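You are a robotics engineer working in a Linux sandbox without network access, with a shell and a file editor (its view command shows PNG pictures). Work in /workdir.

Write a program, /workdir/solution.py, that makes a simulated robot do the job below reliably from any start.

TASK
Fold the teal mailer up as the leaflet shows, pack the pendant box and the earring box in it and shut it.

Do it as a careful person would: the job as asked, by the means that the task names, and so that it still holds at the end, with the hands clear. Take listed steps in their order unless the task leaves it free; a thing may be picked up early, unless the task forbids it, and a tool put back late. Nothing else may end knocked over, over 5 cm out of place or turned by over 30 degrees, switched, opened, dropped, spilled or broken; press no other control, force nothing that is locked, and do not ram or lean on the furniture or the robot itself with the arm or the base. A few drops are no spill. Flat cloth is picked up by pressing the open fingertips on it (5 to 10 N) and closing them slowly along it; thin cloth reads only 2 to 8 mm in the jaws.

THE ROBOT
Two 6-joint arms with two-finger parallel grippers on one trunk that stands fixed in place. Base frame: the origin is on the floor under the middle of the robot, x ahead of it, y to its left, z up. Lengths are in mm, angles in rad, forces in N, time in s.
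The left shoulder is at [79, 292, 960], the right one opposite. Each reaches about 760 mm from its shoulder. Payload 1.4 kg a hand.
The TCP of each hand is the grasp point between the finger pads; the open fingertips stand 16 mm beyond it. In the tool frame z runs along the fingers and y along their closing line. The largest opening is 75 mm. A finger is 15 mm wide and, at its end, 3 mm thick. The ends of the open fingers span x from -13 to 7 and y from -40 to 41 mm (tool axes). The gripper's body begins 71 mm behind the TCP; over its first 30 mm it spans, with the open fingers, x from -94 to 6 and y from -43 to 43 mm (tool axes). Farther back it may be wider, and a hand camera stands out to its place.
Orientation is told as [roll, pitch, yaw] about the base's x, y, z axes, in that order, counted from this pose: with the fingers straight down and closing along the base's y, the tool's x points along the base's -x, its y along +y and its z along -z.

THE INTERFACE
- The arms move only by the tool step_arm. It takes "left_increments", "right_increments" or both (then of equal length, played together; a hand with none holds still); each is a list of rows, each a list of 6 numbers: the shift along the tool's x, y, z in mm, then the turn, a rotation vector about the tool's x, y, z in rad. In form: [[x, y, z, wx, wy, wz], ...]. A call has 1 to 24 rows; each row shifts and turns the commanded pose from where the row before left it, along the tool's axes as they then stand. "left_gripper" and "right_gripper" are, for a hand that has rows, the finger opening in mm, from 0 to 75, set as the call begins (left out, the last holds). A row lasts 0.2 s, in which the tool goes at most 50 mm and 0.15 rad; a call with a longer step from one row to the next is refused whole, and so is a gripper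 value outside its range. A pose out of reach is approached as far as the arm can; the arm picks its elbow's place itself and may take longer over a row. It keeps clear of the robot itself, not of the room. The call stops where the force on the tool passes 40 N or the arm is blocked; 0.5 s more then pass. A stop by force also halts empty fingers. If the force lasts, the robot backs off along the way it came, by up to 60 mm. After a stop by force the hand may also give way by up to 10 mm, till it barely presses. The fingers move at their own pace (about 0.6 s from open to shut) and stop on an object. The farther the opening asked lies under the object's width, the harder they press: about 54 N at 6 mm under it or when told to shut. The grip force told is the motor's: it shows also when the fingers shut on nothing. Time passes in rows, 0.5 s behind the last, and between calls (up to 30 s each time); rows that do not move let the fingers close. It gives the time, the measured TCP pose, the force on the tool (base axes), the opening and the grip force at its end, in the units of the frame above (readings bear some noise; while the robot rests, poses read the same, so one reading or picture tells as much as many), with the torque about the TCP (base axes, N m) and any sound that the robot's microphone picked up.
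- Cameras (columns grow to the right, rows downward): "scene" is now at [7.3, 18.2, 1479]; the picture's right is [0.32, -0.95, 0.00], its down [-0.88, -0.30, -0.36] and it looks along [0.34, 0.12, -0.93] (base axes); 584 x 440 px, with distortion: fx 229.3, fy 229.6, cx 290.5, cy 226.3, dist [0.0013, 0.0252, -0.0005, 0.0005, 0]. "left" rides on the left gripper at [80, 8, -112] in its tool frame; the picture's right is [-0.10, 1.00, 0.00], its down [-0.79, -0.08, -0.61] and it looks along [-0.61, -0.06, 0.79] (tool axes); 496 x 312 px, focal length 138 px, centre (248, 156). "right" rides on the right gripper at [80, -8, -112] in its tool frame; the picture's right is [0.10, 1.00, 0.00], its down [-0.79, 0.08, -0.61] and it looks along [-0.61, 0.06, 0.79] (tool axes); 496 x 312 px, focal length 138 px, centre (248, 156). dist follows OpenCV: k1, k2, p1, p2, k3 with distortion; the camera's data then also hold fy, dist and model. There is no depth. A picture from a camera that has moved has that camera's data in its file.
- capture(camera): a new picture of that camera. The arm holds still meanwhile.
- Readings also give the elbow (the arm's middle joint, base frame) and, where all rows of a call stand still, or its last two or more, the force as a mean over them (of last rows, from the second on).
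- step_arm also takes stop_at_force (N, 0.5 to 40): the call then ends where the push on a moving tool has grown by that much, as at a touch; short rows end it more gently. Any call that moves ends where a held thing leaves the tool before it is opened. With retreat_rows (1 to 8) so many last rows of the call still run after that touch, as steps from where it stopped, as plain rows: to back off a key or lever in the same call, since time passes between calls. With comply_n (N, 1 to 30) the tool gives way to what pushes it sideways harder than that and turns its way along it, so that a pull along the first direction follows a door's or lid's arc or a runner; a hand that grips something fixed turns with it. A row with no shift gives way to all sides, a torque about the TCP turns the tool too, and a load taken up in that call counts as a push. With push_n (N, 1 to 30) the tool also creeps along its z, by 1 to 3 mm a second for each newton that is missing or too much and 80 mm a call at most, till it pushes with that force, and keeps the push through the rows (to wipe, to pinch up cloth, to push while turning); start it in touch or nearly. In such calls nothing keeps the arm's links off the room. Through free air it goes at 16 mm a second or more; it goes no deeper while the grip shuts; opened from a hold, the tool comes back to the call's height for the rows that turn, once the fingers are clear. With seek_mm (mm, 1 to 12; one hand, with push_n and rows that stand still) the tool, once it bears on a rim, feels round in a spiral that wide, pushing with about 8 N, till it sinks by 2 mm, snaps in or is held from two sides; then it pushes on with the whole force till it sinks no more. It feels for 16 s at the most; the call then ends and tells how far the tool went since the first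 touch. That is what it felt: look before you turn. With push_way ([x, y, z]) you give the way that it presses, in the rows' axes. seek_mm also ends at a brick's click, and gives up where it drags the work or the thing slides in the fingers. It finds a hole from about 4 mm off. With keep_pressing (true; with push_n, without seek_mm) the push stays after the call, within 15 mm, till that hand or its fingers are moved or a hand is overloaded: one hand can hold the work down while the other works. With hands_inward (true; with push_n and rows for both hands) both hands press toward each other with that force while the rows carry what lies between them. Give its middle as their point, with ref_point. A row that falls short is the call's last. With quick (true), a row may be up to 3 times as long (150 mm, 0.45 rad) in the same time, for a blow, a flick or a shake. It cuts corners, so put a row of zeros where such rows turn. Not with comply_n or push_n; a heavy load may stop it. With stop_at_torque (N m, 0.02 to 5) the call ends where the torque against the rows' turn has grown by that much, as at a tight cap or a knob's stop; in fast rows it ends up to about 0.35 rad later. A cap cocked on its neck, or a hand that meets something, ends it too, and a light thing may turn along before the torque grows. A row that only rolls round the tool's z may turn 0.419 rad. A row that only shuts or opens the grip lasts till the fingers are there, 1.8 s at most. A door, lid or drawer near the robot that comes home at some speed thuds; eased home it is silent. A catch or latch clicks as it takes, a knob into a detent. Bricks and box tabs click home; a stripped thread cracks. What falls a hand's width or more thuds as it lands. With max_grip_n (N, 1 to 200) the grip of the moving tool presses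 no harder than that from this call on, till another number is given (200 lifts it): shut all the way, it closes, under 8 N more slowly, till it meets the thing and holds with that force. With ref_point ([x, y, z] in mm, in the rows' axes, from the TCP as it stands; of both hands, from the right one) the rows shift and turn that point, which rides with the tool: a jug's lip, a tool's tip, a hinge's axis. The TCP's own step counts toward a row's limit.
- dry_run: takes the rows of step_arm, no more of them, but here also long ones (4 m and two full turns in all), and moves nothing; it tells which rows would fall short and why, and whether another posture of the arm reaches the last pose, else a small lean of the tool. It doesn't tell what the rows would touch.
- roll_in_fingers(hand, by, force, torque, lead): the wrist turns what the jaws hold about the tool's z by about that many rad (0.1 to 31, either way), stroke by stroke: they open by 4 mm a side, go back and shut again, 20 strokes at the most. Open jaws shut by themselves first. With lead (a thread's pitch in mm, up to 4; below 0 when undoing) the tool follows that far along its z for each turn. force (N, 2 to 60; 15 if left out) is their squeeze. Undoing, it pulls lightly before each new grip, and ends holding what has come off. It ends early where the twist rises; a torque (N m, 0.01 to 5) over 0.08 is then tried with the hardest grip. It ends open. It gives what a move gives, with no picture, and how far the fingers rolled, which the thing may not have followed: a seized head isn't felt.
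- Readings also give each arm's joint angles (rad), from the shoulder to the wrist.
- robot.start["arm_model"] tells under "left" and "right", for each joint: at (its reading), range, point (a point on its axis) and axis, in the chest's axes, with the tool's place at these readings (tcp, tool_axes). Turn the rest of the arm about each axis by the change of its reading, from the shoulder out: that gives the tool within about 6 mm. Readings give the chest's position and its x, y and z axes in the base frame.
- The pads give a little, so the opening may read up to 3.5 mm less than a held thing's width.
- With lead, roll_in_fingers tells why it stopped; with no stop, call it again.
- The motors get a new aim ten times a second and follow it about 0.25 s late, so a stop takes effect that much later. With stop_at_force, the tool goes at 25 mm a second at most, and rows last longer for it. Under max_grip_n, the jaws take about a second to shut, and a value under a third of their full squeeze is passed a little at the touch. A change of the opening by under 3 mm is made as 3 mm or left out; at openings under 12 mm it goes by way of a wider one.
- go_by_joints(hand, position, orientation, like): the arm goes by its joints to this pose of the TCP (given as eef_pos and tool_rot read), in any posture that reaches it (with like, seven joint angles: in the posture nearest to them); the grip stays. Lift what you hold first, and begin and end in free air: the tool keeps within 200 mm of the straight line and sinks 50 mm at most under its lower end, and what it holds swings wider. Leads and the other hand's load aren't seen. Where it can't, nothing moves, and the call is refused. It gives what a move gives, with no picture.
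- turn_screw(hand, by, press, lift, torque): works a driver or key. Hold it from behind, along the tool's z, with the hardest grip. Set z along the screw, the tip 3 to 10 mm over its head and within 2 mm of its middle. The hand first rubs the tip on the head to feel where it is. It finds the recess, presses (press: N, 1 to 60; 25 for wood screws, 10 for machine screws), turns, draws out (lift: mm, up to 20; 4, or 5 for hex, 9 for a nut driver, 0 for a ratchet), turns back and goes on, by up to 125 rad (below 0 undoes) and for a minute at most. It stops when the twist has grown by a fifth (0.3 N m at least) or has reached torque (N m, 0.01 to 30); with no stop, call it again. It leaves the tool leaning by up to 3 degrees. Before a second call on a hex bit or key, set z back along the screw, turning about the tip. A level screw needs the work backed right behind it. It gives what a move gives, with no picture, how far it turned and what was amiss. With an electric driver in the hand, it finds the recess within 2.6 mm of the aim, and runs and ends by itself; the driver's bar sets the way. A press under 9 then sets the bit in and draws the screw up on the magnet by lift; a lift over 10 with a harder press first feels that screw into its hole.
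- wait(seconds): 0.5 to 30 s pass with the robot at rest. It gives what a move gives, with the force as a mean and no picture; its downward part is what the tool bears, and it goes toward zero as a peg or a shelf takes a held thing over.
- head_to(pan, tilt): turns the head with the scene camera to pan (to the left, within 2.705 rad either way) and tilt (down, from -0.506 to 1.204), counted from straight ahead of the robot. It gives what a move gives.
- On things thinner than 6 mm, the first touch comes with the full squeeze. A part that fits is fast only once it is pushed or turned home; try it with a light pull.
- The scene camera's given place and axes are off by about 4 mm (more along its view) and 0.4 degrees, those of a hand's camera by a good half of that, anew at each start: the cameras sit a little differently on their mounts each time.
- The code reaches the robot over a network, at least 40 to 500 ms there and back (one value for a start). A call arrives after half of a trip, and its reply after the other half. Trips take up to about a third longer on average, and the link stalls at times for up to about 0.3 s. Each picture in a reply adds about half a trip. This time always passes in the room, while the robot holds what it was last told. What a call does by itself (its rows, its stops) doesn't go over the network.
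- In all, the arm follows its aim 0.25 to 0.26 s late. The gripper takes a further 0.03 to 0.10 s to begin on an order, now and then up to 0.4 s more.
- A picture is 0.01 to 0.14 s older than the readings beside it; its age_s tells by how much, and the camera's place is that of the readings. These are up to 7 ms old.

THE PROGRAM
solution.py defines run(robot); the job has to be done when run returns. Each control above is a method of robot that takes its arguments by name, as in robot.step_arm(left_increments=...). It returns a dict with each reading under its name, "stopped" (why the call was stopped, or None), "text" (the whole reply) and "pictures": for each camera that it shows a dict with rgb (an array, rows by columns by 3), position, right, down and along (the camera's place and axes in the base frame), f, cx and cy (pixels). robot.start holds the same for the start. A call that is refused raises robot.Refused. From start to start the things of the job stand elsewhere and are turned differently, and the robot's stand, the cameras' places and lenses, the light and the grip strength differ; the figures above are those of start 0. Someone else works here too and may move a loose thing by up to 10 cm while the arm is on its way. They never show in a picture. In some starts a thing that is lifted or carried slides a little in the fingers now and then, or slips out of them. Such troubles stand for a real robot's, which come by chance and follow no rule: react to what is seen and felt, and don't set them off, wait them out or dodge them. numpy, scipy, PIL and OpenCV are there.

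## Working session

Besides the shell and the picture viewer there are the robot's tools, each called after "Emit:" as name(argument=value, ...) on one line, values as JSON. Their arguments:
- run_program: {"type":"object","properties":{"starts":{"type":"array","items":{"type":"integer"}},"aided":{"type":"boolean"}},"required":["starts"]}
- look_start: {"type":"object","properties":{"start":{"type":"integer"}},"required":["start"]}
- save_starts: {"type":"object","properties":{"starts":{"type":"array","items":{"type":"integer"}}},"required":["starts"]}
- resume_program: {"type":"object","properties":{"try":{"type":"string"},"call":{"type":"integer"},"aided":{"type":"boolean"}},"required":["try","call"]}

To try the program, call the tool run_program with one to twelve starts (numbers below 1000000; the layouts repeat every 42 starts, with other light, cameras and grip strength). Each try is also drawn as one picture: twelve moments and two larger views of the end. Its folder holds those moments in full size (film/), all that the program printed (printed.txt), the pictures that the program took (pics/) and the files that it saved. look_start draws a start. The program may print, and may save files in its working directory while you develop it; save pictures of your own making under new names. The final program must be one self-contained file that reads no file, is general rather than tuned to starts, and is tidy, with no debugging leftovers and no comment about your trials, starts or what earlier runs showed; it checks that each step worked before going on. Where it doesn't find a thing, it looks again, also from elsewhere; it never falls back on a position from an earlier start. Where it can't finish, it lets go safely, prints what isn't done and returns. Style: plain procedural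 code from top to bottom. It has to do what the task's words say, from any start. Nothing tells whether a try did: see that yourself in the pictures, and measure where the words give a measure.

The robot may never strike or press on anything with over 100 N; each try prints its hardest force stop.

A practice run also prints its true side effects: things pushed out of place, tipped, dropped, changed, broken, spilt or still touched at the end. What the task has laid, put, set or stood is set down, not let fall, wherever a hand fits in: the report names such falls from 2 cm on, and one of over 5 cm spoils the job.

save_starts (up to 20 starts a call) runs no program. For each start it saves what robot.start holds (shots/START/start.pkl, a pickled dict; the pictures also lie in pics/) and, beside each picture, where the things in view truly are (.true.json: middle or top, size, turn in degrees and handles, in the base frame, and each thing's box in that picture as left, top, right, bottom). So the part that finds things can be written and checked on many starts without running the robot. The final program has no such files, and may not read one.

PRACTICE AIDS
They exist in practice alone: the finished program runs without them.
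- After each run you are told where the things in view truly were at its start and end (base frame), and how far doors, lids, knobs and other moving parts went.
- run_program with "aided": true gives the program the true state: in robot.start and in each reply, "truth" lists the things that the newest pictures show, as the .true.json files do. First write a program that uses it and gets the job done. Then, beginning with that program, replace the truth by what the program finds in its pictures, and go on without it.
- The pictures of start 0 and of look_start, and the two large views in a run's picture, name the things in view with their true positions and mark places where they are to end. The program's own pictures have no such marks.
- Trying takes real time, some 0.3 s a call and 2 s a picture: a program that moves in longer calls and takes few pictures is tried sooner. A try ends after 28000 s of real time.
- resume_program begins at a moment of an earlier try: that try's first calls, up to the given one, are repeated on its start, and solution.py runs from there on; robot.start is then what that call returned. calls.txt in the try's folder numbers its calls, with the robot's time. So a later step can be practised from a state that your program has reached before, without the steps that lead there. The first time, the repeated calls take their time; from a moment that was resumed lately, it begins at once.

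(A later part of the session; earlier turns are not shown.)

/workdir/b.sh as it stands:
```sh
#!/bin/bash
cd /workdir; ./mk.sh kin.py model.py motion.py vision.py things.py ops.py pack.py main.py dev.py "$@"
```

```bash
cd /workdir && sed -n 381,722p ops.py
```

```text
    frames = panel(job['panel'], shape(job['bends']))
    step = np.arange(len(frames))[:, None]
    return job['force'] * frames[:, :3, 2] * (step > 0) - job.get('snug', 0) * frames[:, :3, 0] * (step < 3)


def plan_push(hand, job, beside=None, seed=None):
    """The best way for the shut fingers to do a job: its mark, its figures and its path through the job's shapes."""
    shapes = np.vstack([shape({'tilt': 0}), shape(job['bends'])])
    low, high = np.sort(job['spots'], 0)

    def judge(figures):
        paths, flank = push_paths(job, figures)
        cost = 0.6 * np.maximum(flank.max(1) - job.get('flank', 6), 0) + 0.01 * np.abs(figures[:, 4:10]).sum(1)
        cost += 0.03 * np.abs(figures[:, 10:] - (low + high) / 2).sum(1)
        if 'under' in job:
            back = -paths[:, 1, :3, 2] @ mailer()[:3, :3]
            cost += 0.6 * np.maximum(np.degrees(np.arctan2(back[:, 2], back[:, :2] @ unit(job['entry'][:2]))) - job['under'], 0)
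            cost += 2 * np.maximum(lead(paths[:, 1], [0, 0, 1]) - 3.2, 0)
        return rate(hand, paths, 0, shapes, cost, beside, family(job['panel']))

    figures, mark = search([-270, -270, 0, 0, *[-40] * 3, *[-20] * 3, *low], [180, 180, 88, 1, *[40] * 3, *[20] * 3, *high], judge, 2500, 12, seed)
    return mark, figures, push_paths(job, figures[None])[0][0, 1:]


def push(hand, make_job, figures):
    """Bend creases with the shut fingers on a panel, and let them come back to rest."""
    path = push_paths(make_job(), figures[None])[0][0]
    approach(hand, np.vstack([shift(0, 0, max(TABLE + 15 - path[0, 2, 3], 0)) @ path[:1], path]), 0)
    look_again(hand)
    job = make_job()
    entry, *path = push_paths(job, figures[None])[0][0]
    path, normals, forces = np.array(path), panel(job['panel'], shape(job['bends']))[:, :3, 2], push_forces(job)
    crease, bent = next(iter(job['bends'].items()))
    rest = max(set_after(min(bent[-1], 156)), angle(crease))
    debug('push', hand, described(path[0]), described(path[(len(path) - 1) // 2]), described(path[-1]))
    settle(hand, shift(0, 0, 3) @ entry)
    move(hand, [entry, path[0]], speed=7)
    entered = described(where(hand))
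    held, weight = S['goal'][other(hand)]
    for steps in np.array_split(np.arange(len(bent)), 2):
        braced = weight[:3] - forces[steps] * [0.8, 0.8, 0]
        drive({hand: aim_along(hand, path[steps], forces[steps]), other(hand): aim_along(other(hand), [held] * len(steps), braced)}, speed=10)
        entered += described(where(hand))
    for force in job.get('stamp', ()):
        move(hand, path[-1], force * normals[-1], speed=6, rest=3)
    debug('   got', entered, S['reply'][hand + '_force'])
    peek(hand, crease)
    pause(1)
    steps = np.arange(len(bent) - 2, max(np.searchsorted(bent, rest - 4) - 2, -1), -1)
    easing = job['force'] * normals[steps] * np.maximum(bent[steps, None] - rest, 0) / (bent[-1] - rest)
    drive({hand: aim_along(hand, path[steps], easing), other(hand): aim_along(other(hand), held, weight)}, speed=10)
    move(hand, shift(*(-6 * normals[steps[-1]])) @ path[steps[-1]] @ shift(0, 0, -15), speed=20)
    S['x'][SLOT[crease]] = rest
    look(crease)


def fork_paths(job, figures):
    """Paths on which the nearly shut fingers slip over a panel's edge, turn with it and come off again.
    Also gives how deep the panel sits between them."""
    frames = panel(job['panel'], shape(job['bends']))
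    way, first, last, out, along = figures.T[:, :, None]
    slant = first + (last - first) * np.linspace(0, 1, len(frames))
    local = shift(out, along) @ turn(2, slant) @ turn(1, -90) @ turn(2, 90 * np.sign(way))
    lines = BORDER[INDEX[job['panel']]]
    depth = (-(local[..., :2, 3] @ lines[:, :2].T + lines[:, 2]) / np.maximum(-local[..., :2, 2] @ lines[:, :2].T, 0.01)).min(-1)
    paths = frames @ local
    clear = paths @ shift(0, 0, -depth - 16)
    return np.concatenate([clear[:, :1], paths, clear[:, -1:]], 1), depth


def plan_fork(hand, job, beside=None, seed=None):
    shapes = shape(job['bends'])[[0, *range(len(job['bends'][job['panel']])), -1]]

    def judge(figures):
        paths, depth = fork_paths(job, figures)
        cost = 0.6 * np.maximum(np.abs(depth - 30).max(1) - 3, 0) + 0.03 * np.abs(figures[:, 1] - figures[:, 2]) + 0.02 * np.abs(figures[:, 1])
        return rate(hand, paths, 20, shapes, cost, beside, [job['panel']])

    figures, mark = search([-1, -100, -100, 20, -job['width']], [1, 100, 100, 32, job['width']], judge, 2500, 9, seed)
    return mark, figures, fork_paths(job, figures[None])[0][0, 1:-1]


def fork(hand, make_job, figures):
    """Bend a crease with its panel held loosely between the fingers."""
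    approach(hand, fork_paths(make_job(), figures[None])[0][0], 22)
    look_again(hand)
    job = make_job()
    entry, *path, out = fork_paths(job, figures[None])[0][0]
    debug('fork', hand, figures, described(path[0]), described(path[-1]))
    settle(hand, entry)
    move(hand, path[0], speed=10)
    move(hand, path[0], grip=5)
    move(hand, path[1:-2], speed=10, rest=5)
    debug('   got', described(where(hand)), described(path[-3]), S['reply'][hand + '_force'], S['reply'][hand + '_width'], S['reply'][hand + '_grasp_force'])
    peek(hand, job['panel'])
    move(hand, path[-2:], speed=10)
    move(hand, path[-1], grip=22)
    move(hand, out, speed=12)
    S['x'][SLOT[job['panel']]] = job['bends'][job['panel']][-1]
    look(job['panel'])


def plan_fold(hand, job):
    """Work for this hand and a pin by the other that keep clear of each other."""
    def pinning(path):
        if job['pins'][0] in HOLDS:
            return HOLDS[job['pins'][0]][0](other(hand), shape(job['bends']), joints_for(hand, path))
        loads = ((inv(mailer()) @ path)[:, :3, 3], push_forces(job) @ mailer()[:3, :3]) if 'force' in job else None
        return max((plan_pin(other(hand), spots, shape(job['bends']), joints_for(hand, path), loads=loads) for spots in job['pins']), key=lambda plan: plan[0])

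    plan = job.get('how', PUSH)[0]
    mark, figures, path = plan(hand, job)
    held, place = pinning(path)
    if held < min(mark, 5):
        mark, figures, path = plan(hand, job, joints_for(other(hand), mailer() @ place), figures)
        held, place = pinning(path)
    debug('plan', hand, job['panel'], 'work %.0f pin %.0f' % (mark, held))
    return min(mark, held), place, figures


def fold(hand, make_job, leeway):
    """One hand pins the mailer, the other does the job. Tells whether they could, with so much less than a fair mark."""
    helper, job, mark = other(hand), make_job(), -99
    plan, act = job.get('how', PUSH)
    fair = job.get('fair', 2)
    if card_room(shape(job['bends'])).min() < -leeway:
        return False
    if still_holds(helper, job['pins'], shape(job['bends'])):
        mark, figures, _ = plan(hand, job, S['q'][helper])
        debug('plan', hand, job['panel'], 'work %.0f, same pin' % mark)
    if mark < fair + 2:
        mark, place, figures = plan_fold(hand, job)
        if mark < fair - leeway:
            return False
        let_go(hand)
        if job['pins'][0] in HOLDS:
            HOLDS[job['pins'][0]][1](helper, place)
        else:
            pin(helper, place, 14 if place[2, 3] > 30 else 20)
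        figures = plan(hand, make_job(), S['q'][helper], figures)[1]
    act(hand, make_job, figures)
    return True


PUSH, FORK = (plan_push, push), (plan_fork, fork)
HOLDS = {CLAMP: (plan_clamp, clamp), PROP: (plan_prop, prop)}


def run_to(crease, most, least=-30, count=8):
    return {crease: np.linspace(max(angle(crease), least), most, count), 'tilt': np.zeros(count)}


def riding(name, count=8):
    """The angles of a flap that rides on the fingers while they scoop under it."""
    return {name: np.linspace(max(angle(name), 42), max(angle(name), 30), count)}


def scoop_job(most=96):
    return dict(panel='lid', bends=run_to('back wall', most, 4) | riding('left lid wing'), spots=[(-98, 162), (-92, 176)], force=1.3,
                inward=(20, 0), soon=3.5, entry=(-52, 0, 0), under=33, pins=[((-20, -30), (74, 30))])


def back_job(most=156):
    return dict(panel='lid', bends=run_to('back wall', most), spots=[(-66, 120), (30, 132)], force=1.6, stamp=(8, 18), pins=[STRIP['right']])


def front_job(most=158):
    job = dict(panel='front wall', bends=run_to('front wall', most, count=10), force=2.2, stamp=(8, 18), pins=[((-60, 0), (60, 24))])
    if angle('front wall') > 45:
        return job | dict(spots=[(24, -99), (70, -95)], entry=(0, -12, -4))
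    return job | dict(spots=[(24, -110), (60, -110)], inward=(0, 8), soon=2.5, flank=10, entry=(0, -17, 9), under=62, snug=1.3)


def upright_job(wall, side):
    y = 1 if 'back' in wall else -1
    return dict(panel=wall, bends=run_to(wall, 94, count=4), spots=[(-75, 90 * y), (75, 96 * y)], force=1.0, pins=[STRIP[other(side)]])


def across(side):
    """Where to pin the mailer for work on this side."""
    return [perch(other(side)) if rolled(other(side)) else ((35 * SIDE[side] - 35, -30), (35 * SIDE[side] + 35, 25))]


def wing_job(side, most=157):
    x, wing = -SIDE[side], side + ' lid wing'
    return dict(panel=wing, bends=run_to(wing, most) | {'lid': angle('lid') + np.array([0, 5, 6, 4, 1, -3, -6, -8])},
                spots=[(113 * x, 158), (118 * x, 174)], force=1.6, flank=2, pins=[CLAMP])


def there_and_back(crease, most, rest):
    return {crease: np.r_[np.linspace(angle(crease), most, 5), (most + rest) / 2, rest], 'tilt': np.zeros(7)}


def flatten_job(most=-34):
    return dict(how=FORK, panel='left lid wing', bends=there_and_back('left lid wing', most, -6), width=25, pins=[STRIP['right']] + across('left'))


def tuck_job(most=80):
    return dict(how=FORK, panel='tuck flap', bends=there_and_back('tuck flap', most, set_after(most - 6)), width=55, fair=-3, pins=[CLAMP])


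def ear_job(name, most=156):
    x, y = -SIDE[name.split()[0]], 1 if 'back' in name else -1
    return dict(panel=name, bends=run_to(name, most, count=9), spots=[(120 * x, 65 * y), (127 * x, 72 * y)], force=1.0, flank=1,
                pins=across(name.split()[0]))


def side_job(side):
    x, outer, most = -SIDE[side], side + ' outer wall', 91
    job = dict(panel=outer, force=2.0, pins=across(side))
    if angle(outer) > 30:
        return job | dict(bends=run_to(outer, most), spots=[(136 * x, -25), (144 * x, 25)])
    return job | dict(bends=run_to(outer, most, 5) | riding(side + ' inner wall'), spots=[(172 * x, -25), (177 * x, 25)], inward=(-32 * x, 0), entry=(62 * x, 0, 0), under=35)


# ---------------------------------------------------------------- rolling a side wall

# Step by step: the opening, the angles of outer wall, wall top and inner wall, and where the fingertip is on the inner wall.
BITE = np.array([[60, 0, 0, 0, 40, 16], [60, 0, 0, 0, 40, 5], [60, 75, 6, 28, 40, 5], [60, 90, 17, 42, 40, 4], [56, 90, 45, 42, 42, 3],
                 [53, 90, 70, 42, 46, 3], [48, 90, 94, 42, 51, 2], [37, 90, 96, 54, 52, 2], [26, 90, 92, 72, 53, 2], [10.5, 90, 82, 98, 52, 2]])


def bite_paths(job, figures):
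    """The open fingers lay the inner wall over with one tip and come down astride the outer wall."""
    x = -SIDE[job['panel'].split()[0]]
    way, ahead, y, swing, roll = figures.T[:, :, None]
    early = np.array([1, 1, 1, 1, 0.6, 0.3, 0, 0, 0, 0])
    R = mailer() @ turn(1, x * roll * early) @ turn(2, swing * early) @ turn(0, ahead) @ stance(90 * np.sign(way))
    tips = (panel(job['panel'], shape(job['bends'])) @ shift(BITE[:, 4], x * y, -BITE[:, 5]))[..., :3, 3]
    return pose(R, tips - R[..., :3, 1] * np.sign(way)[..., None] * x * BITE[:, :1] / 2)


def plan_bite(hand, job, beside=None, seed=None):
    shapes = shape(job['bends'])

    def judge(figures):
        paths = bite_paths(job, figures)
        cost = 0.1 * np.abs(figures[:, 1:] - [10, 0, 0, 38]).sum(1)
        return np.min([rate(hand, paths[:, part], BITE[part[1], 0], shapes[part], cost, beside, SIDE_WALLS) for part in ([0, 2, 3], [4, 5], [6, 7, 8])], 0)

    figures, mark = search([-1, -30, -22, -20, 25], [1, 45, 22, 20, 50], judge, 300, 7, seed)
    return mark, figures, bite_paths(job, figures[None])[0]


def bite(hand, make_job, figures):
    """Roll a side wall over the ears, till its tab sits in the slot."""
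    approach(hand, bite_paths(make_job(), figures[None])[0], BITE[0, 0])
    look_again(hand)
    job = make_job()
    path, names = bite_paths(job, figures[None])[0], list(job['bends'])
    debug('bite', hand, figures)
    settle(hand, path[0])
    move(hand, path[1:4], speed=8)
    peek(hand, names[2])
    for T, opening in zip(path[4:-1], BITE[4:-1, 0]):
        move(hand, T, speed=8, grip=opening, max_grip_n=15)
    peek(hand, names[2])
    S['clicked'] = False
    for force in (22, 45):
        move(hand, path[-1], grip=0, max_grip_n=force, speed=3, rest=8)
        debug('squeezed', S['reply'][hand + '_width'], S['reply'][hand + '_grasp_force'], described(where(hand)), S['reply'][hand + '_force'])
        peek(hand, names[2])
        if S['reply'][hand + '_width'] < 10.5:
            break
    held = pose(path[-1], where(hand)[:3, 3])
    for roll in (7, -3, 9, -4, 9):
        move(hand, pose(mailer() @ turn(1, roll * SIDE[hand]) @ inv(mailer()) @ held, held[:3, 3]), [0, 0, -17], grip=0, max_grip_n=15, speed=3, rest=3)
        debug('seating', S['reply'][hand + '_width'], S['reply'][hand + '_grasp_force'], described(where(hand)), S['reply'][hand + '_force'])
        peek(hand, names[2])
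        if S['clicked']:
            break
    move(hand, held, speed=6)
    move(hand, held, grip=34, max_grip_n=200)
    move(hand, held @ shift(0, 0, -75), speed=12)
    S['x'][:22] = shape(dict(zip(names + ['front wall', 'back wall'], (90, 81, 99, 89, 89))))
    look(otherwise=None if S['clicked'] else dict(zip(names, (51, 53, 55))))


def bite_job(side):
    bends = {name: np.maximum(BITE[:, 1 + k], min(angle(name), 90)) for k, name in enumerate(family(side + ' outer wall'))}
    return dict(how=(plan_bite, bite), panel=side + ' inner wall', bends=bends, fair=-10,
                pins=[perch(other(side)) if rolled(other(side)) else STRIP[other(side)]])


# ---------------------------------------------------------------- shutting the lid

# Step by step: the angles of lid and tuck flap, then how far along and how far off the flap and the lid the two fingertips are.
SHUT = np.array([[0, 0, 36, 14, 140, 42], [0, 0, 36, 2, 132, 34], [13, 63, 36, 0, 112, 28], [17, 85, 36, 0, 92, 21], [24, 101, 35, 0, 73, 1],
                 [36, 115, 35, 0, 72, 0], [50, 121, 34, 0, 72, 0], [65, 116, 33, 0, 72, 0], [74, 106, 20, 9, 70, 0], [82, 98, 9, 13, 68, 0],
                 [91, 90, -4, 14, 66, 0]])


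def shut_paths(job, figures):
    """The open fingers come down astride the crease of the tuck flap: one bends the flap in, the other presses the lid.
    Also gives the openings."""
    way, pitch, late, x, roll = figures.T[:, :, None]
    early = np.clip((7 - np.arange(len(SHUT))) / 3, 0, 1)
    front, rear = ((inv(mailer()) @ panel(name, shape(job['bends'])) @ shift(SHUT[:, k], 0, -CARD - SHUT[:, k + 1]))[:, :3, 3]
                   for k, name in ((2, 'tuck flap'), (4, 'lid')))
    opening = np.linalg.norm(rear - front, axis=1)
    roll = np.degrees(np.arcsin((rear - front)[:, 2] / opening)) + roll * (np.arange(len(SHUT)) < 4)
    R = turn(0, roll) @ turn(1, late + (pitch - late) * early) @ stance(90 + 90 * np.sign(way))
    middle = front + R[..., :3, 1] * -np.sign(way)[..., None] * opening[:, None] / 2 + x[..., None] * [1, 0, 0]
    middle[..., 2] += 6 * np.abs(R[..., 2, 0])
    return mailer() @ pose(R, middle), opening


def plan_shut(hand, job, beside=None, seed=None):
    shapes = shape(job['bends'])

    def judge(figures):
        (paths, opening), cost = shut_paths(job, figures), 0.05 * np.abs(figures[:, 1:] - [0, 0, 0, 4]).sum(1)
        return np.min([rate(hand, paths[:, part], opening[part[0]], shapes[part], cost, beside, ['lid', 'tuck flap', 'front wall'])
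                       for part in ([0, 1, 2, 3], [4, 5, 6, 7], [8, 9, 10])], 0)

    figures, mark = search([-1, -50, -50, -30, 0], [1, 50, 50, 30, 20], judge, 300, 6, seed)
    return mark, figures, shut_paths(job, figures[None])[0][0]


def shut(hand, make_job, figures):
    """Lead the tuck flap in behind the front wall and press the lid home."""
    approach(hand, shut_paths(make_job(), figures[None])[0][0], 62)
    look_again(hand)
    job = make_job()
    (path,), openings = shut_paths(job, figures[None])
    debug('shut', hand, figures)
    settle(hand, path[0])
    along = -panel('lid', shape(job['bends']))[:, :3, 0]
    for T, row, opening, way, bend, press in zip(path[1:], SHUT[1:], openings[1:], along[1:], [0, 1.5, 2.5, 2.7, 2.7, 2.7, 2.2, 0, 0, 0], [0, 0, 0, 0, 1, 1, 1, 4, 4.5, 7]):
        force = bend * way - [0, 0, press]
        drive({hand: aim_along(hand, T, force), other(hand): aim_along(other(hand), S['goal'][other(hand)][0], force * [-0.7, -0.7, 0])}, speed=6, **{hand + '_gripper': float(opening)})
        S['opening'][hand] = opening
        debug('shutting', row[:2], S['reply'][hand + '_width'], described(where(hand)), described(T), S['reply'][hand + '_force'], described(where(other(hand))))
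        peek(hand, 'tuck flap')
    move(hand, shift(0, 0, 30) @ path[-1], speed=8)
    S['x'][:22] = shape({'lid': 90, 'tuck flap': 90})
    look(otherwise={'lid': 50, 'tuck flap': 50})


def shut_job():
    bends = {name: np.r_[np.maximum(SHUT[:7, k], angle(name)), SHUT[7:, k]] for k, name in enumerate(('lid', 'tuck flap'))}
    return dict(how=(plan_shut, shut), panel='tuck flap', bends=bends, pins=[PROP])
```

```bash
cd /workdir && cat pack.py; ./b.sh; cat fs.sh outs.sh out.sh
```

```text
from ops import *


# ---------------------------------------------------------------- packing the boxes

CORNERS = np.array([(x, y, z) for x in (-1, 1) for y in (-1, 1) for z in (-1, 1)])


def in_tray(name):
    x, y, _ = (inv(mailer()) @ S['things'][name][0])[:3, 3]
    return abs(x) < 70 and abs(y) < 42 and name not in S['carried']


def seek(name, near, reach):
    """Look for a box from above, if need be from several sides."""
    tried = []
    for hand in ('right', 'right', 'left', 'right'):
        tried.append(overlook(hand, np.r_[near, TABLE + 20], 150 + 20 * len(tried), tried))
        views = pictures((hand, 'scene'))
        find_board(views, S['things']['board'][0][:2, 3], 120)
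        if spotted(views, name, near, reach + 60 * len(tried)):
            return
    raise Trouble('the %s is not to be seen' % name)


def spotted(views, name, near, reach):
    mark = find_item(views, name, near, reach, 0.22)
    debug('   spot', name, mark, S['things'][name][0][:3, 3], item_truth(name))
    return mark > 0.22


def check_place(name, hand):
    """With a hand about to touch a box: see where it is, and make sure that it is still there."""
    before = S['things'][name][0]
    if not spotted(pictures((hand, 'scene')), name, before[:2, 3], 130):
        seek(name, before[:2, 3], 130)
        raise Trouble('the %s was hidden' % name)
    frame, half = S['things'][name]
    turns = frame @ turn(2, np.arange(0, 360, 90 if half[0] == half[1] else 180))
    frame = turns[np.argmax(turns[:, :3, 0] @ before[:3, 0])]
    S['things'][name] = frame, half
    if np.linalg.norm(apply(frame, half) - apply(before, half)) > 22:
        raise Trouble('the %s has been moved' % name)
    return frame


def grips(name, figures):
    """Poses of the fingertips in a box's frame, as they come down and once they have shut."""
    half = ITEMS[name]
    quarter, skew, pitch, roll, along = figures.T
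    quarter = 90 * np.floor(quarter) if half[0] == half[1] else 180 * np.floor(quarter / 2)
    height = 4 + 6 * np.abs(np.sin(np.radians(pitch))) + half[1] * np.abs(np.sin(np.radians(roll)))
    middle = turn(2, quarter) @ shift(along * (half[0] - 10), 0, height - half[2])
    return middle @ turn(2, skew) @ turn(0, roll) @ turn(1, pitch) @ DOWN, middle @ turn(1, pitch) @ DOWN


def reaching(T):
    return np.stack([shift(0, 0, 24) @ T @ shift(0, 0, -30), T], -3)


def plan_grip(hand, name):
    def judge(figures):
        cost = np.abs(figures[:, 1:] - [0, -30, 0, 0]) @ [0.15, 0.08, 0.7, 1.5]
        return rate(hand, reaching(S['things'][name][0] @ grips(name, figures)[0]), 75, None, cost)

    figures, mark = search([0, -22, -50, -10, -1], [3.99, 22, 50, 10, 1], judge, 1000, 6)
    return mark, hand, figures


def plan_put(hand, name, held, tray):
    """Where to set a box down that is held so: in one half of the tray, or else on the table.
    Gives the mark and the box's pose in the mailer's frame."""
    half = ITEMS[name]
    others = [thing for key, thing in S['things'].items() if key != name]

    def frames(figures):
        x, y, quarter, yaw, pitch, roll = figures.T
        F = shift(x, y) @ turn(0, roll) @ turn(1, pitch) @ turn(2, 90 * np.floor(quarter) + yaw)
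        return shift(0, 0, 2 * CARD * tray - apply(F, CORNERS * half)[..., 2].min(1)) @ F

    def judge(figures):
        F = frames(figures)
        corners, T = apply(F, CORNERS * half), mailer() @ F @ held
        placed = apply(mailer(), corners)
        free = np.min([box_distance(placed, *thing) for thing in others], (0, 2))
        if tray:
            inner = (corners[..., 0] * np.sign(figures[:, :1])).min(1)
            cost = 2 * np.maximum(np.abs(corners[..., :2]) - [70, 41], 0).max(1).sum(1) + 0.3 * np.maximum(10 - inner, 0) + 2 * np.maximum(-5 - inner, 0)
            cost += 2 * np.maximum(9 - free, 0) + 0.05 * np.abs(figures[:, 3]) + 0.15 * np.abs(figures[:, 1] - 2)
        else:
            free = np.min([free, inland(placed).min(1), card_distance(panels(shape()), placed.mean(1)).min(0) - 70], 0)
            cost = np.maximum(35 - free, 0) + 0.05 * np.abs(np.linalg.norm(T[:, :2, 3] - [60, 300 * SIDE[hand]], axis=1) - 530)
            cost += 0.015 * np.linalg.norm(T[:, :3, 3] - where(hand)[:3, 3], axis=1)
        return rate(hand, shift(0, 0, [95 * tray, 40, 0]) @ T[:, None], 2 * half[1] + 4, None, cost + 0.25 * np.abs(figures[:, 4:]).sum(1))

    high = np.array([50, 20, 3.99, 20, 13, 13] if tray else [400, 300, 3.99, 45, 10, 10])
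    figures, mark = search(-high * [1, 1, 0, 1, 1, 1], high, judge, 1500 if tray else 4000, 7)
    return mark, frames(figures[None])[0]


def pick(name, hand, figures):
    """Take a box by two opposite sides and lift it."""
    half = ITEMS[name]
    touch, held = (T[0] for T in grips(name, figures[None]))
    approach(hand, reaching(S['things'][name][0] @ touch), 75)
    T = check_place(name, hand) @ touch
    settle(hand, shift(0, 0, 12) @ T @ shift(0, 0, -16))
    move(hand, T, speed=8)
    move(hand, T, grip=0, max_grip_n=30, rest=6)
    debug('pick', name, figures, (where(hand) - T)[:3, 3], S['reply'][hand + '_force'], S['reply'][hand + '_width'], S['reply'][hand + '_grasp_force'])
    spots = [(x, y, 0) for x in np.linspace(-1, 1, 4) * (half[0] - 8) for y in np.linspace(-1, 1, 3) * (half[1] - 8)]
    S['load'][hand] = np.c_[apply(inv(held), spots), np.full(len(spots), 11)]
    S['carried'][name], S['opening'][hand] = (hand, held), S['reply'][hand + '_width']
    del S['things'][name]
    if abs(S['opening'][hand] - 2 * half[1] - 1) < 7:
        move(hand, [shift(0, 0, 15) @ T, shift(0, 0, 30) @ T @ shift(0, 0, -25)], speed=10)


def put(name):
    """Set the carried box down in the tray, or where that cannot be done with this grip, on the table."""
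    def check():
        if abs(S['reply'][hand + '_width'] - 2 * ITEMS[name][1] - 1) > 7:
            raise Trouble('the %s is not between the fingers' % name)

    hand, held = S['carried'][name]
    check()
    load = S['load'].pop(hand)
    mark, place = plan_put(hand, name, held, True)
    if mark < -6:
        mark, place = max((mark, place), plan_put(hand, name, held, False), key=lambda plan: plan[0])
    S['load'][hand] = load
    debug('put', name, mark, described(mailer() @ place @ held))
    height = 80 if abs(place[0, 3]) < 70 and abs(place[1, 3]) < 42 else 30
    approach(hand, shift(0, 0, [height, 0]) @ mailer() @ place @ held, None)
    check()
    look_again(hand)
    T = mailer() @ place @ held
    settle(hand, shift(0, 0, height) @ T)
    move(hand, [shift(0, 0, 8) @ T, T], speed=9)
    move(hand, T, [0, 0, -1.5], speed=5)
    debug('   down', (where(hand) - T)[:3, 3], S['reply'][hand + '_force'], S['reply'][hand + '_width'])
    release(name)
    move(hand, shift(0, 0, [20, height + 15]) @ T, speed=12)
    if not spotted(pictures((hand, 'scene')), name, T[:2, 3], 70):
        seek(name, T[:2, 3], 70)


def release(name):
    hand, held = S['carried'].pop(name)
    del S['load'][hand]
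    frame = where(hand) @ inv(held)
    S['things'][name] = pose(turn(2, np.degrees(np.arctan2(frame[1, 0], frame[0, 0]))), [*frame[:2, 3], TABLE + 2 * CARD + ITEMS[name][2]]), ITEMS[name]
    move(hand, S['goal'][hand][0], grip=min(S['opening'][hand] + 8, 75), max_grip_n=200, rest=2)


def plan_drag(name, quarter):
    """How the shut right hand hooks one side of a box and draws it to where it can be gripped.
    Gives the mark for that and the later grip, the path in the box's frame and where the box should end."""
    frame, half = S['things'].pop(name)
    balls, gaps, side = hand_balls(0)[:36], np.arange(3, 34, 3), turn(2, quarter)
    out, wide, _ = np.abs(half @ side[:3, :3])

    def hooks(figures):
        yaw, toward, lean, along, stroke = figures.T
        R = inv(frame) @ stance(yaw, toward, lean)
        tried = pose(R[:, None], (side @ shift(out + gaps, along[:, None], half[2] - 9))[..., :3, 3])
        clear = (box_distance(apply(tried, balls[:, :3]), np.eye(4), half) - balls[:, 3]).min(-1) > 0
        touch = tried[np.arange(len(figures)), clear.argmax(1)]
        steps = shift([6, 6, 0, 0] - stroke[:, None] * [0, 0, 0.5, 1], 0, [26, 0, 0, 0])
        share = stroke / (1 + (along / 25) ** 2)  # a box that is drawn off its middle turns rather than follows
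        after = frame @ side @ shift(-share) @ turn(2, np.degrees(share * along / 25 ** 2)) @ inv(side)
        return side @ steps @ inv(side) @ touch[:, None], after, ~clear.any(1)

    def judge(figures):
        paths, after, jammed = hooks(figures)
        way = after[:, :2, 3] - [60, -300]
        awry = np.degrees(np.arccos(np.abs(unit(way)[:, None] @ after[:, :2, :1 + (half[0] == half[1])]).max((1, 2)).clip(0, 1)))
        cost = 0.15 * np.maximum(np.linalg.norm(way, axis=1) + 1.3 * np.maximum(awry - 12, 0) - 640, 0) + 99 * jammed + 0.03 * figures[:, 4]
        for key, thing in S['things'].items():
            if key == 'board' and frame[2, 3] > thing[0][2, 3] + half[2]:
                cost += 0.3 * np.maximum(np.abs(apply(inv(thing[0]), after[:, :3, 3])[:, :2]) - BOARD[:2] + 15, 0).sum(1)
            else:
                cost += 0.3 * np.maximum(5 - box_distance(apply(after, CORNERS * half), *thing).min(1), 0)
        return rate('right', frame @ paths, 0, None, cost + 0.2 * np.maximum(figures[:, 2] - 58, 0))

    figures, _ = search([-270, -270, 0, 8 - wide, 20], [90, 90, 72, wide - 8, 60], judge, 2500, 10)
    (path,), (after,), _ = hooks(figures[None])
    mark = rate('right', (frame @ path)[None], 0)[0]
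    S['things'][name] = after, half
    mark = min(mark + 6, plan_grip('right', name)[0])
    S['things'][name] = frame, half
    return mark, name, path, after


def drag(name, path, after, hand='right'):
    approach(hand, shift(0, 0, [15, 0]) @ S['things'][name][0] @ path[:2], 0)
    above, *path = check_place(name, hand) @ path
    settle(hand, above)
    move(hand, path, speed=7)
    debug('drag', name, described(where(hand)), described(path[-1]), S['reply'][hand + '_force'])
    move(hand, shift(*(0.15 * (path[0] - path[-1])[:3, 3] + [0, 0, 30])) @ path[-1], speed=10)
    S['things'][name] = after, ITEMS[name]
    seek(name, after[:2, 3], 20)


def pack_step():
    """Bring one more box a step nearer to the tray."""
    for name in S['carried']:
        return put(name)
    left = [name for name in ITEMS if not in_tray(name)]
    (mark, hand, figures), name = max(((plan_grip(hand, name), name) for name in left for hand in HANDS), key=lambda plan: plan[0][0])
    debug('grip', name, mark, hand, figures)
    if mark < 0:
        drawn, *way = max((plan_drag(name, quarter) for name in left for quarter in (0, 90, 180, 270)), key=lambda plan: plan[0])
        debug('drag', way[0], drawn)
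        if drawn > mark + 4:
            return drag(*way)
    if mark < -35:
        raise Trouble('no hand can grip the ' + name)
    pick(name, hand, figures)
    put(name)
#!/bin/bash
grep -v '^ *[0-9.]* *\(pin\|push\|got\|squee\|seat\|shutting\|lever\|==\|fork\|bite\|clamp\|down\)' tmp/f$1.txt | cut -c8-150 | sed -e 's/^plan //' -e 's/ work//' | awk '{printf "%s | ", $0} END {print ""}'
#!/bin/bash
# outs.sh N [pattern] [width]: the last N runs' out.txt
cd /workdir; for R in $(ls -d runs/* | tail -$1); do echo $R; grep -E "${2:-.}" $R/out.txt | cut -c1-${3:-200}; done
#!/bin/bash
cd /workdir; R=${2:-$(ls -d runs/* | tail -1)}; echo $R; cut -c1-${1:-200} $R/out.txt
```

Emit:
run_program(starts=[0,1,2,3,5,11,20,27,29,34,39,41], aided=true)

```text
start 0: the program ran to its end; ended at 120 s after 67 calls; force stops 3, the hardest at 55 N; side effects: none; picture: runs/079_start0/film.png
truly, at the start (base frame, mm): teal mailer middle [285.0, 130.0, 741.0], turned -8.0 degrees; pendant box middle [630.0, -201.0, 762.0], turned 67.0 degrees; teal mailer inside top [286.0, 134.0, 743.0], turned -8.0 degrees; earring box middle [549.0, -161.0, 761.0], turned 67.0 degrees; teal mailer right back ear middle [408.0, 196.0, 741.0], turned to 0.0 degrees (shut 90.0, open 0.0); teal mailer right outer wall middle [409.0, 114.0, 741.0], turned to -0.0 degrees (shut 90.0, open 0.0); teal mailer back wall middle [296.0, 213.0, 741.0], turned to -0.0 degrees (shut 90.0, open 0.0); teal mailer right wall top middle [444.0, 109.0, 741.0], turned to -0.0 degrees (shut 90.0, open 0.0); teal mailer right lid wing middle [411.0, 279.0, 741.0], turned to 0.0 degrees (shut 90.0, open 0.0); teal mailer right inner wall middle [477.0, 105.0, 741.0], turned to -0.0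 degrees (shut 90.0, open 0.0); teal mailer right front ear middle [386.0, 34.0, 741.0], turned to -0.0 degrees (shut 90.0, open 0.0); teal mailer lid middle [307.0, 293.0, 741.0], turned to -0.0 degrees (shut 90.0, open 0.0); teal mailer front wall middle [274.0, 48.0, 741.0], turned to 0.0 degrees (shut 90.0, open 0.0); teal mailer left back ear middle [184.0, 226.0, 741.0], turned to 0.0 degrees (shut 90.0, open 0.0); teal mailer left outer wall middle [161.0, 147.0, 741.0], turned to -0.0 degrees (shut 90.0, open 0.0); teal mailer tuck flap middle [317.0, 370.0, 741.0], turned to -0.0 degrees (shut 90.0, open 0.0)
truly, at the end (base frame, mm): teal mailer middle [365.0, 64.0, 742.0], turned -51.0 degrees; pendant box middle [633.0, -207.0, 762.0], turned 66.0 degrees; teal mailer inside top [368.0, 67.0, 743.0], turned -51.0 degrees; earring box middle [553.0, -167.0, 761.0], turned 66.0 degrees; teal mailer front wall middle [300.0, 13.0, 742.0], turned to -0.0 degrees (shut 90.0, open 0.0); teal mailer right front ear middle [371.0, -75.0, 742.0], turned to 0.4 degrees (shut 90.0, open 0.0); teal mailer right outer wall middle [443.0, -33.0, 742.0], turned to 0.1 degrees (shut 90.0, open 0.0); teal mailer left front ear middle [231.0, 101.0, 742.0], turned to 0.6 degrees (shut 90.0, open 0.0); teal mailer right wall top middle [465.0, -61.0, 742.0], turned to -0.0 degrees (shut 90.0, open 0.0); teal mailer right inner wall middle [486.0, -87.0, 742.0], turned to -0.0 degrees (shut 90.0, open 0.0); teal mailer left outer wall middle [287.0, 162.0, 742.0], turned to 0.3 degrees (shut 90.0, open 0.0); teal mailer back wall middle [430.0, 116.0, 741.0], turned to 0.0 degrees (shut 90.0, open 0.0); teal mailer right back ear middle [499.0, 27.0, 742.0], turned to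 1.0 degrees (shut 90.0, open 0.0); teal mailer left wall top middle [265.0, 189.0, 742.0], turned to -0.0 degrees (shut 90.0, open 0.0); teal mailer left back ear middle [358.0, 203.0, 742.0], turned to 1.1 degrees (shut 90.0, open 0.0); teal mailer left inner wall middle [244.0, 216.0, 742.0], turned to -0.0 degrees (shut 90.0, open 0.0)
truly, parts that move: teal mailer right back ear turns from 90 (shut) to 0 (open) degrees: 0 at the start, 0 to 1 on the way, 1 at the end; teal mailer right outer wall turns from 90 (shut) to 0 (open) degrees: -0 at the start, -0.1 to 0.1 on the way, 0.1 at the end; teal mailer back wall turns from 90 (shut) to 0 (open) degrees: -0 at the start, -0.2 to 0.1 on the way, 0 at the end; teal mailer right wall top turns from 90 (shut) to 0 (open) degrees: -0 at the start, -0 to -0 on the way, -0 at the end; teal mailer right lid wing turns from 90 (shut) to 0 (open) degrees: 0 at the start, 0 to 0.7 on the way, 0.7 at the end; teal mailer right inner wall turns from 90 (shut) to 0 (open) degrees: -0 at the start, -0 to 0.1 on the way, -0 at the end; teal mailer right front ear turns from 90 (shut) to 0 (open) degrees: -0 at the start, -0 to 0.4 on the way, 0.4 at the end; teal mailer lid turns from 90 (shut) to 0 (open) degrees: -0 at the start, -0 to 0.2 on the way, 0.2 at the end

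start 1: the program ran to its end; ended at 329 s after 220 calls; force stops 0; side effects: none; picture: runs/079_start1/film.png
truly, at the start (base frame, mm): teal mailer middle [372.0, 20.0, 741.0], turned -30.0 degrees; pendant box middle [717.0, -149.0, 762.0], turned 91.0 degrees; teal mailer inside top [374.0, 24.0, 743.0], turned -30.0 degrees; earring box middle [627.0, -146.0, 761.0], turned 91.0 degrees; teal mailer left back ear middle [314.0, 147.0, 741.0], turned to 0.0 degrees (shut 90.0, open 0.0); teal mailer left outer wall middle [263.0, 83.0, 741.0], turned to -0.0 degrees (shut 90.0, open 0.0); teal mailer back wall middle [413.0, 93.0, 741.0], turned to -0.0 degrees (shut 90.0, open 0.0); teal mailer left wall top middle [233.0, 100.0, 741.0], turned to -0.0 degrees (shut 90.0, open 0.0); teal mailer right front ear middle [429.0, -106.0, 741.0], turned to -0.0 degrees (shut 90.0, open 0.0); teal mailer left inner wall middle [203.0, 117.0, 741.0], turned to -0.0 degrees (shut 90.0, open 0.0); teal mailer front wall middle [330.0, -51.0, 741.0], turned to -0.0 degrees (shut 90.0, open 0.0); teal mailer left front ear middle [233.0, 6.0, 741.0], turned to -0.0 degrees (shut 90.0, open 0.0); teal mailer left lid wing middle [362.0, 215.0, 741.0], turned to 0.0 degrees (shut 90.0, open 0.0); teal mailer lid middle [453.0, 163.0, 741.0], turned to -0.0 degrees (shut 90.0, open 0.0); teal mailer right outer wall middle [480.0, -42.0, 741.0], turned to -0.0 degrees (shut 90.0, open 0.0); teal mailer right wall top middle [510.0, -59.0, 741.0], turned to -0.0 degrees (shut 90.0, open 0.0)
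truly, at the end (base frame, mm): teal mailer middle [378.0, 19.0, 742.0], turned -72.0 degrees; pendant box middle [717.0, -149.0, 762.0], turned 91.0 degrees; teal mailer inside top [382.0, 20.0, 743.0], turned -72.0 degrees; earring box middle [627.0, -146.0, 761.0], turned 91.0 degrees; teal mailer left inner wall middle [318.0, 203.0, 749.0], turned to 12.6 degrees (shut 90.0, open 0.0); teal mailer left wall top middle [329.0, 171.0, 742.0], turned to 0.6 degrees (shut 90.0, open 0.0); teal mailer left outer wall middle [339.0, 138.0, 742.0], turned to 0.0 degrees (shut 90.0, open 0.0); teal mailer left back ear middle [421.0, 151.0, 742.0], turned to 0.3 degrees (shut 90.0, open 0.0); teal mailer right inner wall middle [437.0, -165.0, 747.0], turned to 10.8 degrees (shut 90.0, open 0.0); teal mailer right front ear middle [335.0, -113.0, 742.0], turned to 0.1 degrees (shut 90.0, open 0.0); teal mailer left front ear middle [266.0, 101.0, 742.0], turned to 0.1 degrees (shut 90.0, open 0.0); teal mailer right wall top middle [427.0, -133.0, 742.0], turned to -0.5 degrees (shut 90.0, open 0.0); teal mailer left lid wing middle [502.0, 170.0, 742.0], turned to 2.3 degrees (shut 90.0, open 0.0); teal mailer right outer wall middle [416.0, -100.0, 742.0], turned to 0.0 degrees (shut 90.0, open 0.0); mailer leaflet middle [625.0, 415.0, 873.0], turned -34.0 degrees; teal mailer front wall middle [299.0, -6.0, 742.0], turned to 0.1 degrees (shut 90.0, open 0.0)
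truly, parts that move: teal mailer left back ear turns from 90 (shut) to 0 (open) degrees: 0 at the start, 0 to 0.3 on the way, 0.3 at the end; teal mailer left outer wall turns from 90 (shut) to 0 (open) degrees: -0 at the start, -0.2 to 0.1 on the way, 0 at the end; teal mailer back wall turns from 90 (shut) to 0 (open) degrees: -0 at the start, -0.1 to 0.1 on the way, -0 at the end; teal mailer left wall top turns from 90 (shut) to 0 (open) degrees: -0 at the start, -0 to 13.7 on the way, 0.6 at the end; teal mailer right front ear turns from 90 (shut) to 0 (open) degrees: -0 at the start, -0 to 0.1 on the way, 0.1 at the end; teal mailer left inner wall turns from 90 (shut) to 0 (open) degrees: -0 at the start, -0 to 37 on the way, 12.6 at the end; teal mailer front wall turns from 90 (shut) to 0 (open) degrees: -0 at the start, -0 to 0.1 on the way, 0.1 at the end; teal mailer left front ear turns from 90 (shut) to 0 (open) degrees: -0 at the start, -0 to 0.1 on the way, 0.1 at the end

start 2: the program ran to its end; ended at 1335 s after 772 calls; force stops 0; side effects: none; picture: runs/079_start2/film.png
truly, at the start (base frame, mm): teal mailer middle [351.0, 150.0, 741.0], turned -73.0 degrees; pendant box middle [373.0, -235.0, 762.0], turned -94.0 degrees; teal mailer inside top [355.0, 151.0, 743.0], turned -73.0 degrees; earring box middle [462.0, -246.0, 761.0], turned -94.0 degrees; teal mailer front wall middle [272.0, 126.0, 741.0], turned to 0.0 degrees (shut 90.0, open 0.0); teal mailer right front ear middle [305.0, 18.0, 741.0], turned to -0.0 degrees (shut 90.0, open 0.0); teal mailer right outer wall middle [387.0, 30.0, 741.0], turned to -0.0 degrees (shut 90.0, open 0.0); teal mailer back wall middle [431.0, 173.0, 741.0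], turned to -0.0 degrees (shut 90.0, open 0.0); teal mailer right wall top middle [397.0, -4.0, 741.0], turned to -0.0 degrees (shut 90.0, open 0.0); teal mailer left front ear middle [241.0, 234.0, 741.0], turned to -0.0 degrees (shut 90.0, open 0.0); teal mailer right inner wall middle [407.0, -36.0, 741.0], turned to -0.0 degrees (shut 90.0, open 0.0); teal mailer right back ear middle [462.0, 65.0, 741.0], turned to 0.0 degrees (shut 90.0, open 0.0); order board middle [417.0, -240.0, 746.0], turned -97.0 degrees; teal mailer left outer wall middle [315.0, 269.0, 741.0], turned to -0.0 degrees (shut 90.0, open 0.0); teal mailer left back ear middle [397.0, 281.0, 741.0], turned to 0.0 degrees (shut 90.0, open 0.0); teal mailer left wall top middle [305.0, 303.0, 741.0], turned to -0.0 degrees (shut 90.0, open 0.0)
truly, at the end (base frame, mm): teal mailer middle [423.0, 44.0, 741.0], turned -73.0 degrees; pendant box middle [446.0, 3.0, 753.0], turned -159.0 degrees; teal mailer left wall top middle [397.0, 131.0, 805.0], turned to 86.2 degrees (shut 90.0, open 0.0); teal mailer left lid wing middle [395.0, 122.0, 813.0], turned to 88.3 degrees (shut 90.0, open 0.0); order board middle [417.0, -240.0, 746.0], turned -97.0 degrees; teal mailer left front ear middle [324.0, 118.0, 771.0], turned to -65.5 degrees (shut 90.0, open 0.0); teal mailer left outer wall middle [396.0, 134.0, 773.0], turned to 89.5 degrees (shut 90.0, open 0.0); teal mailer left inner wall middle [398.0, 127.0, 774.0], turned to 93.1 degrees (shut 90.0, open 0.0); teal mailer tuck flap middle [365.0, 27.0, 861.0], turned to 31.5 degrees (shut 90.0, open 0.0); teal mailer lid middle [431.0, 47.0, 832.0], turned to 54.9 degrees (shut 90.0, open 0.0); teal mailer front wall middle [373.0, 29.0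, 773.0], turned to 88.2 degrees (shut 90.0, open 0.0)
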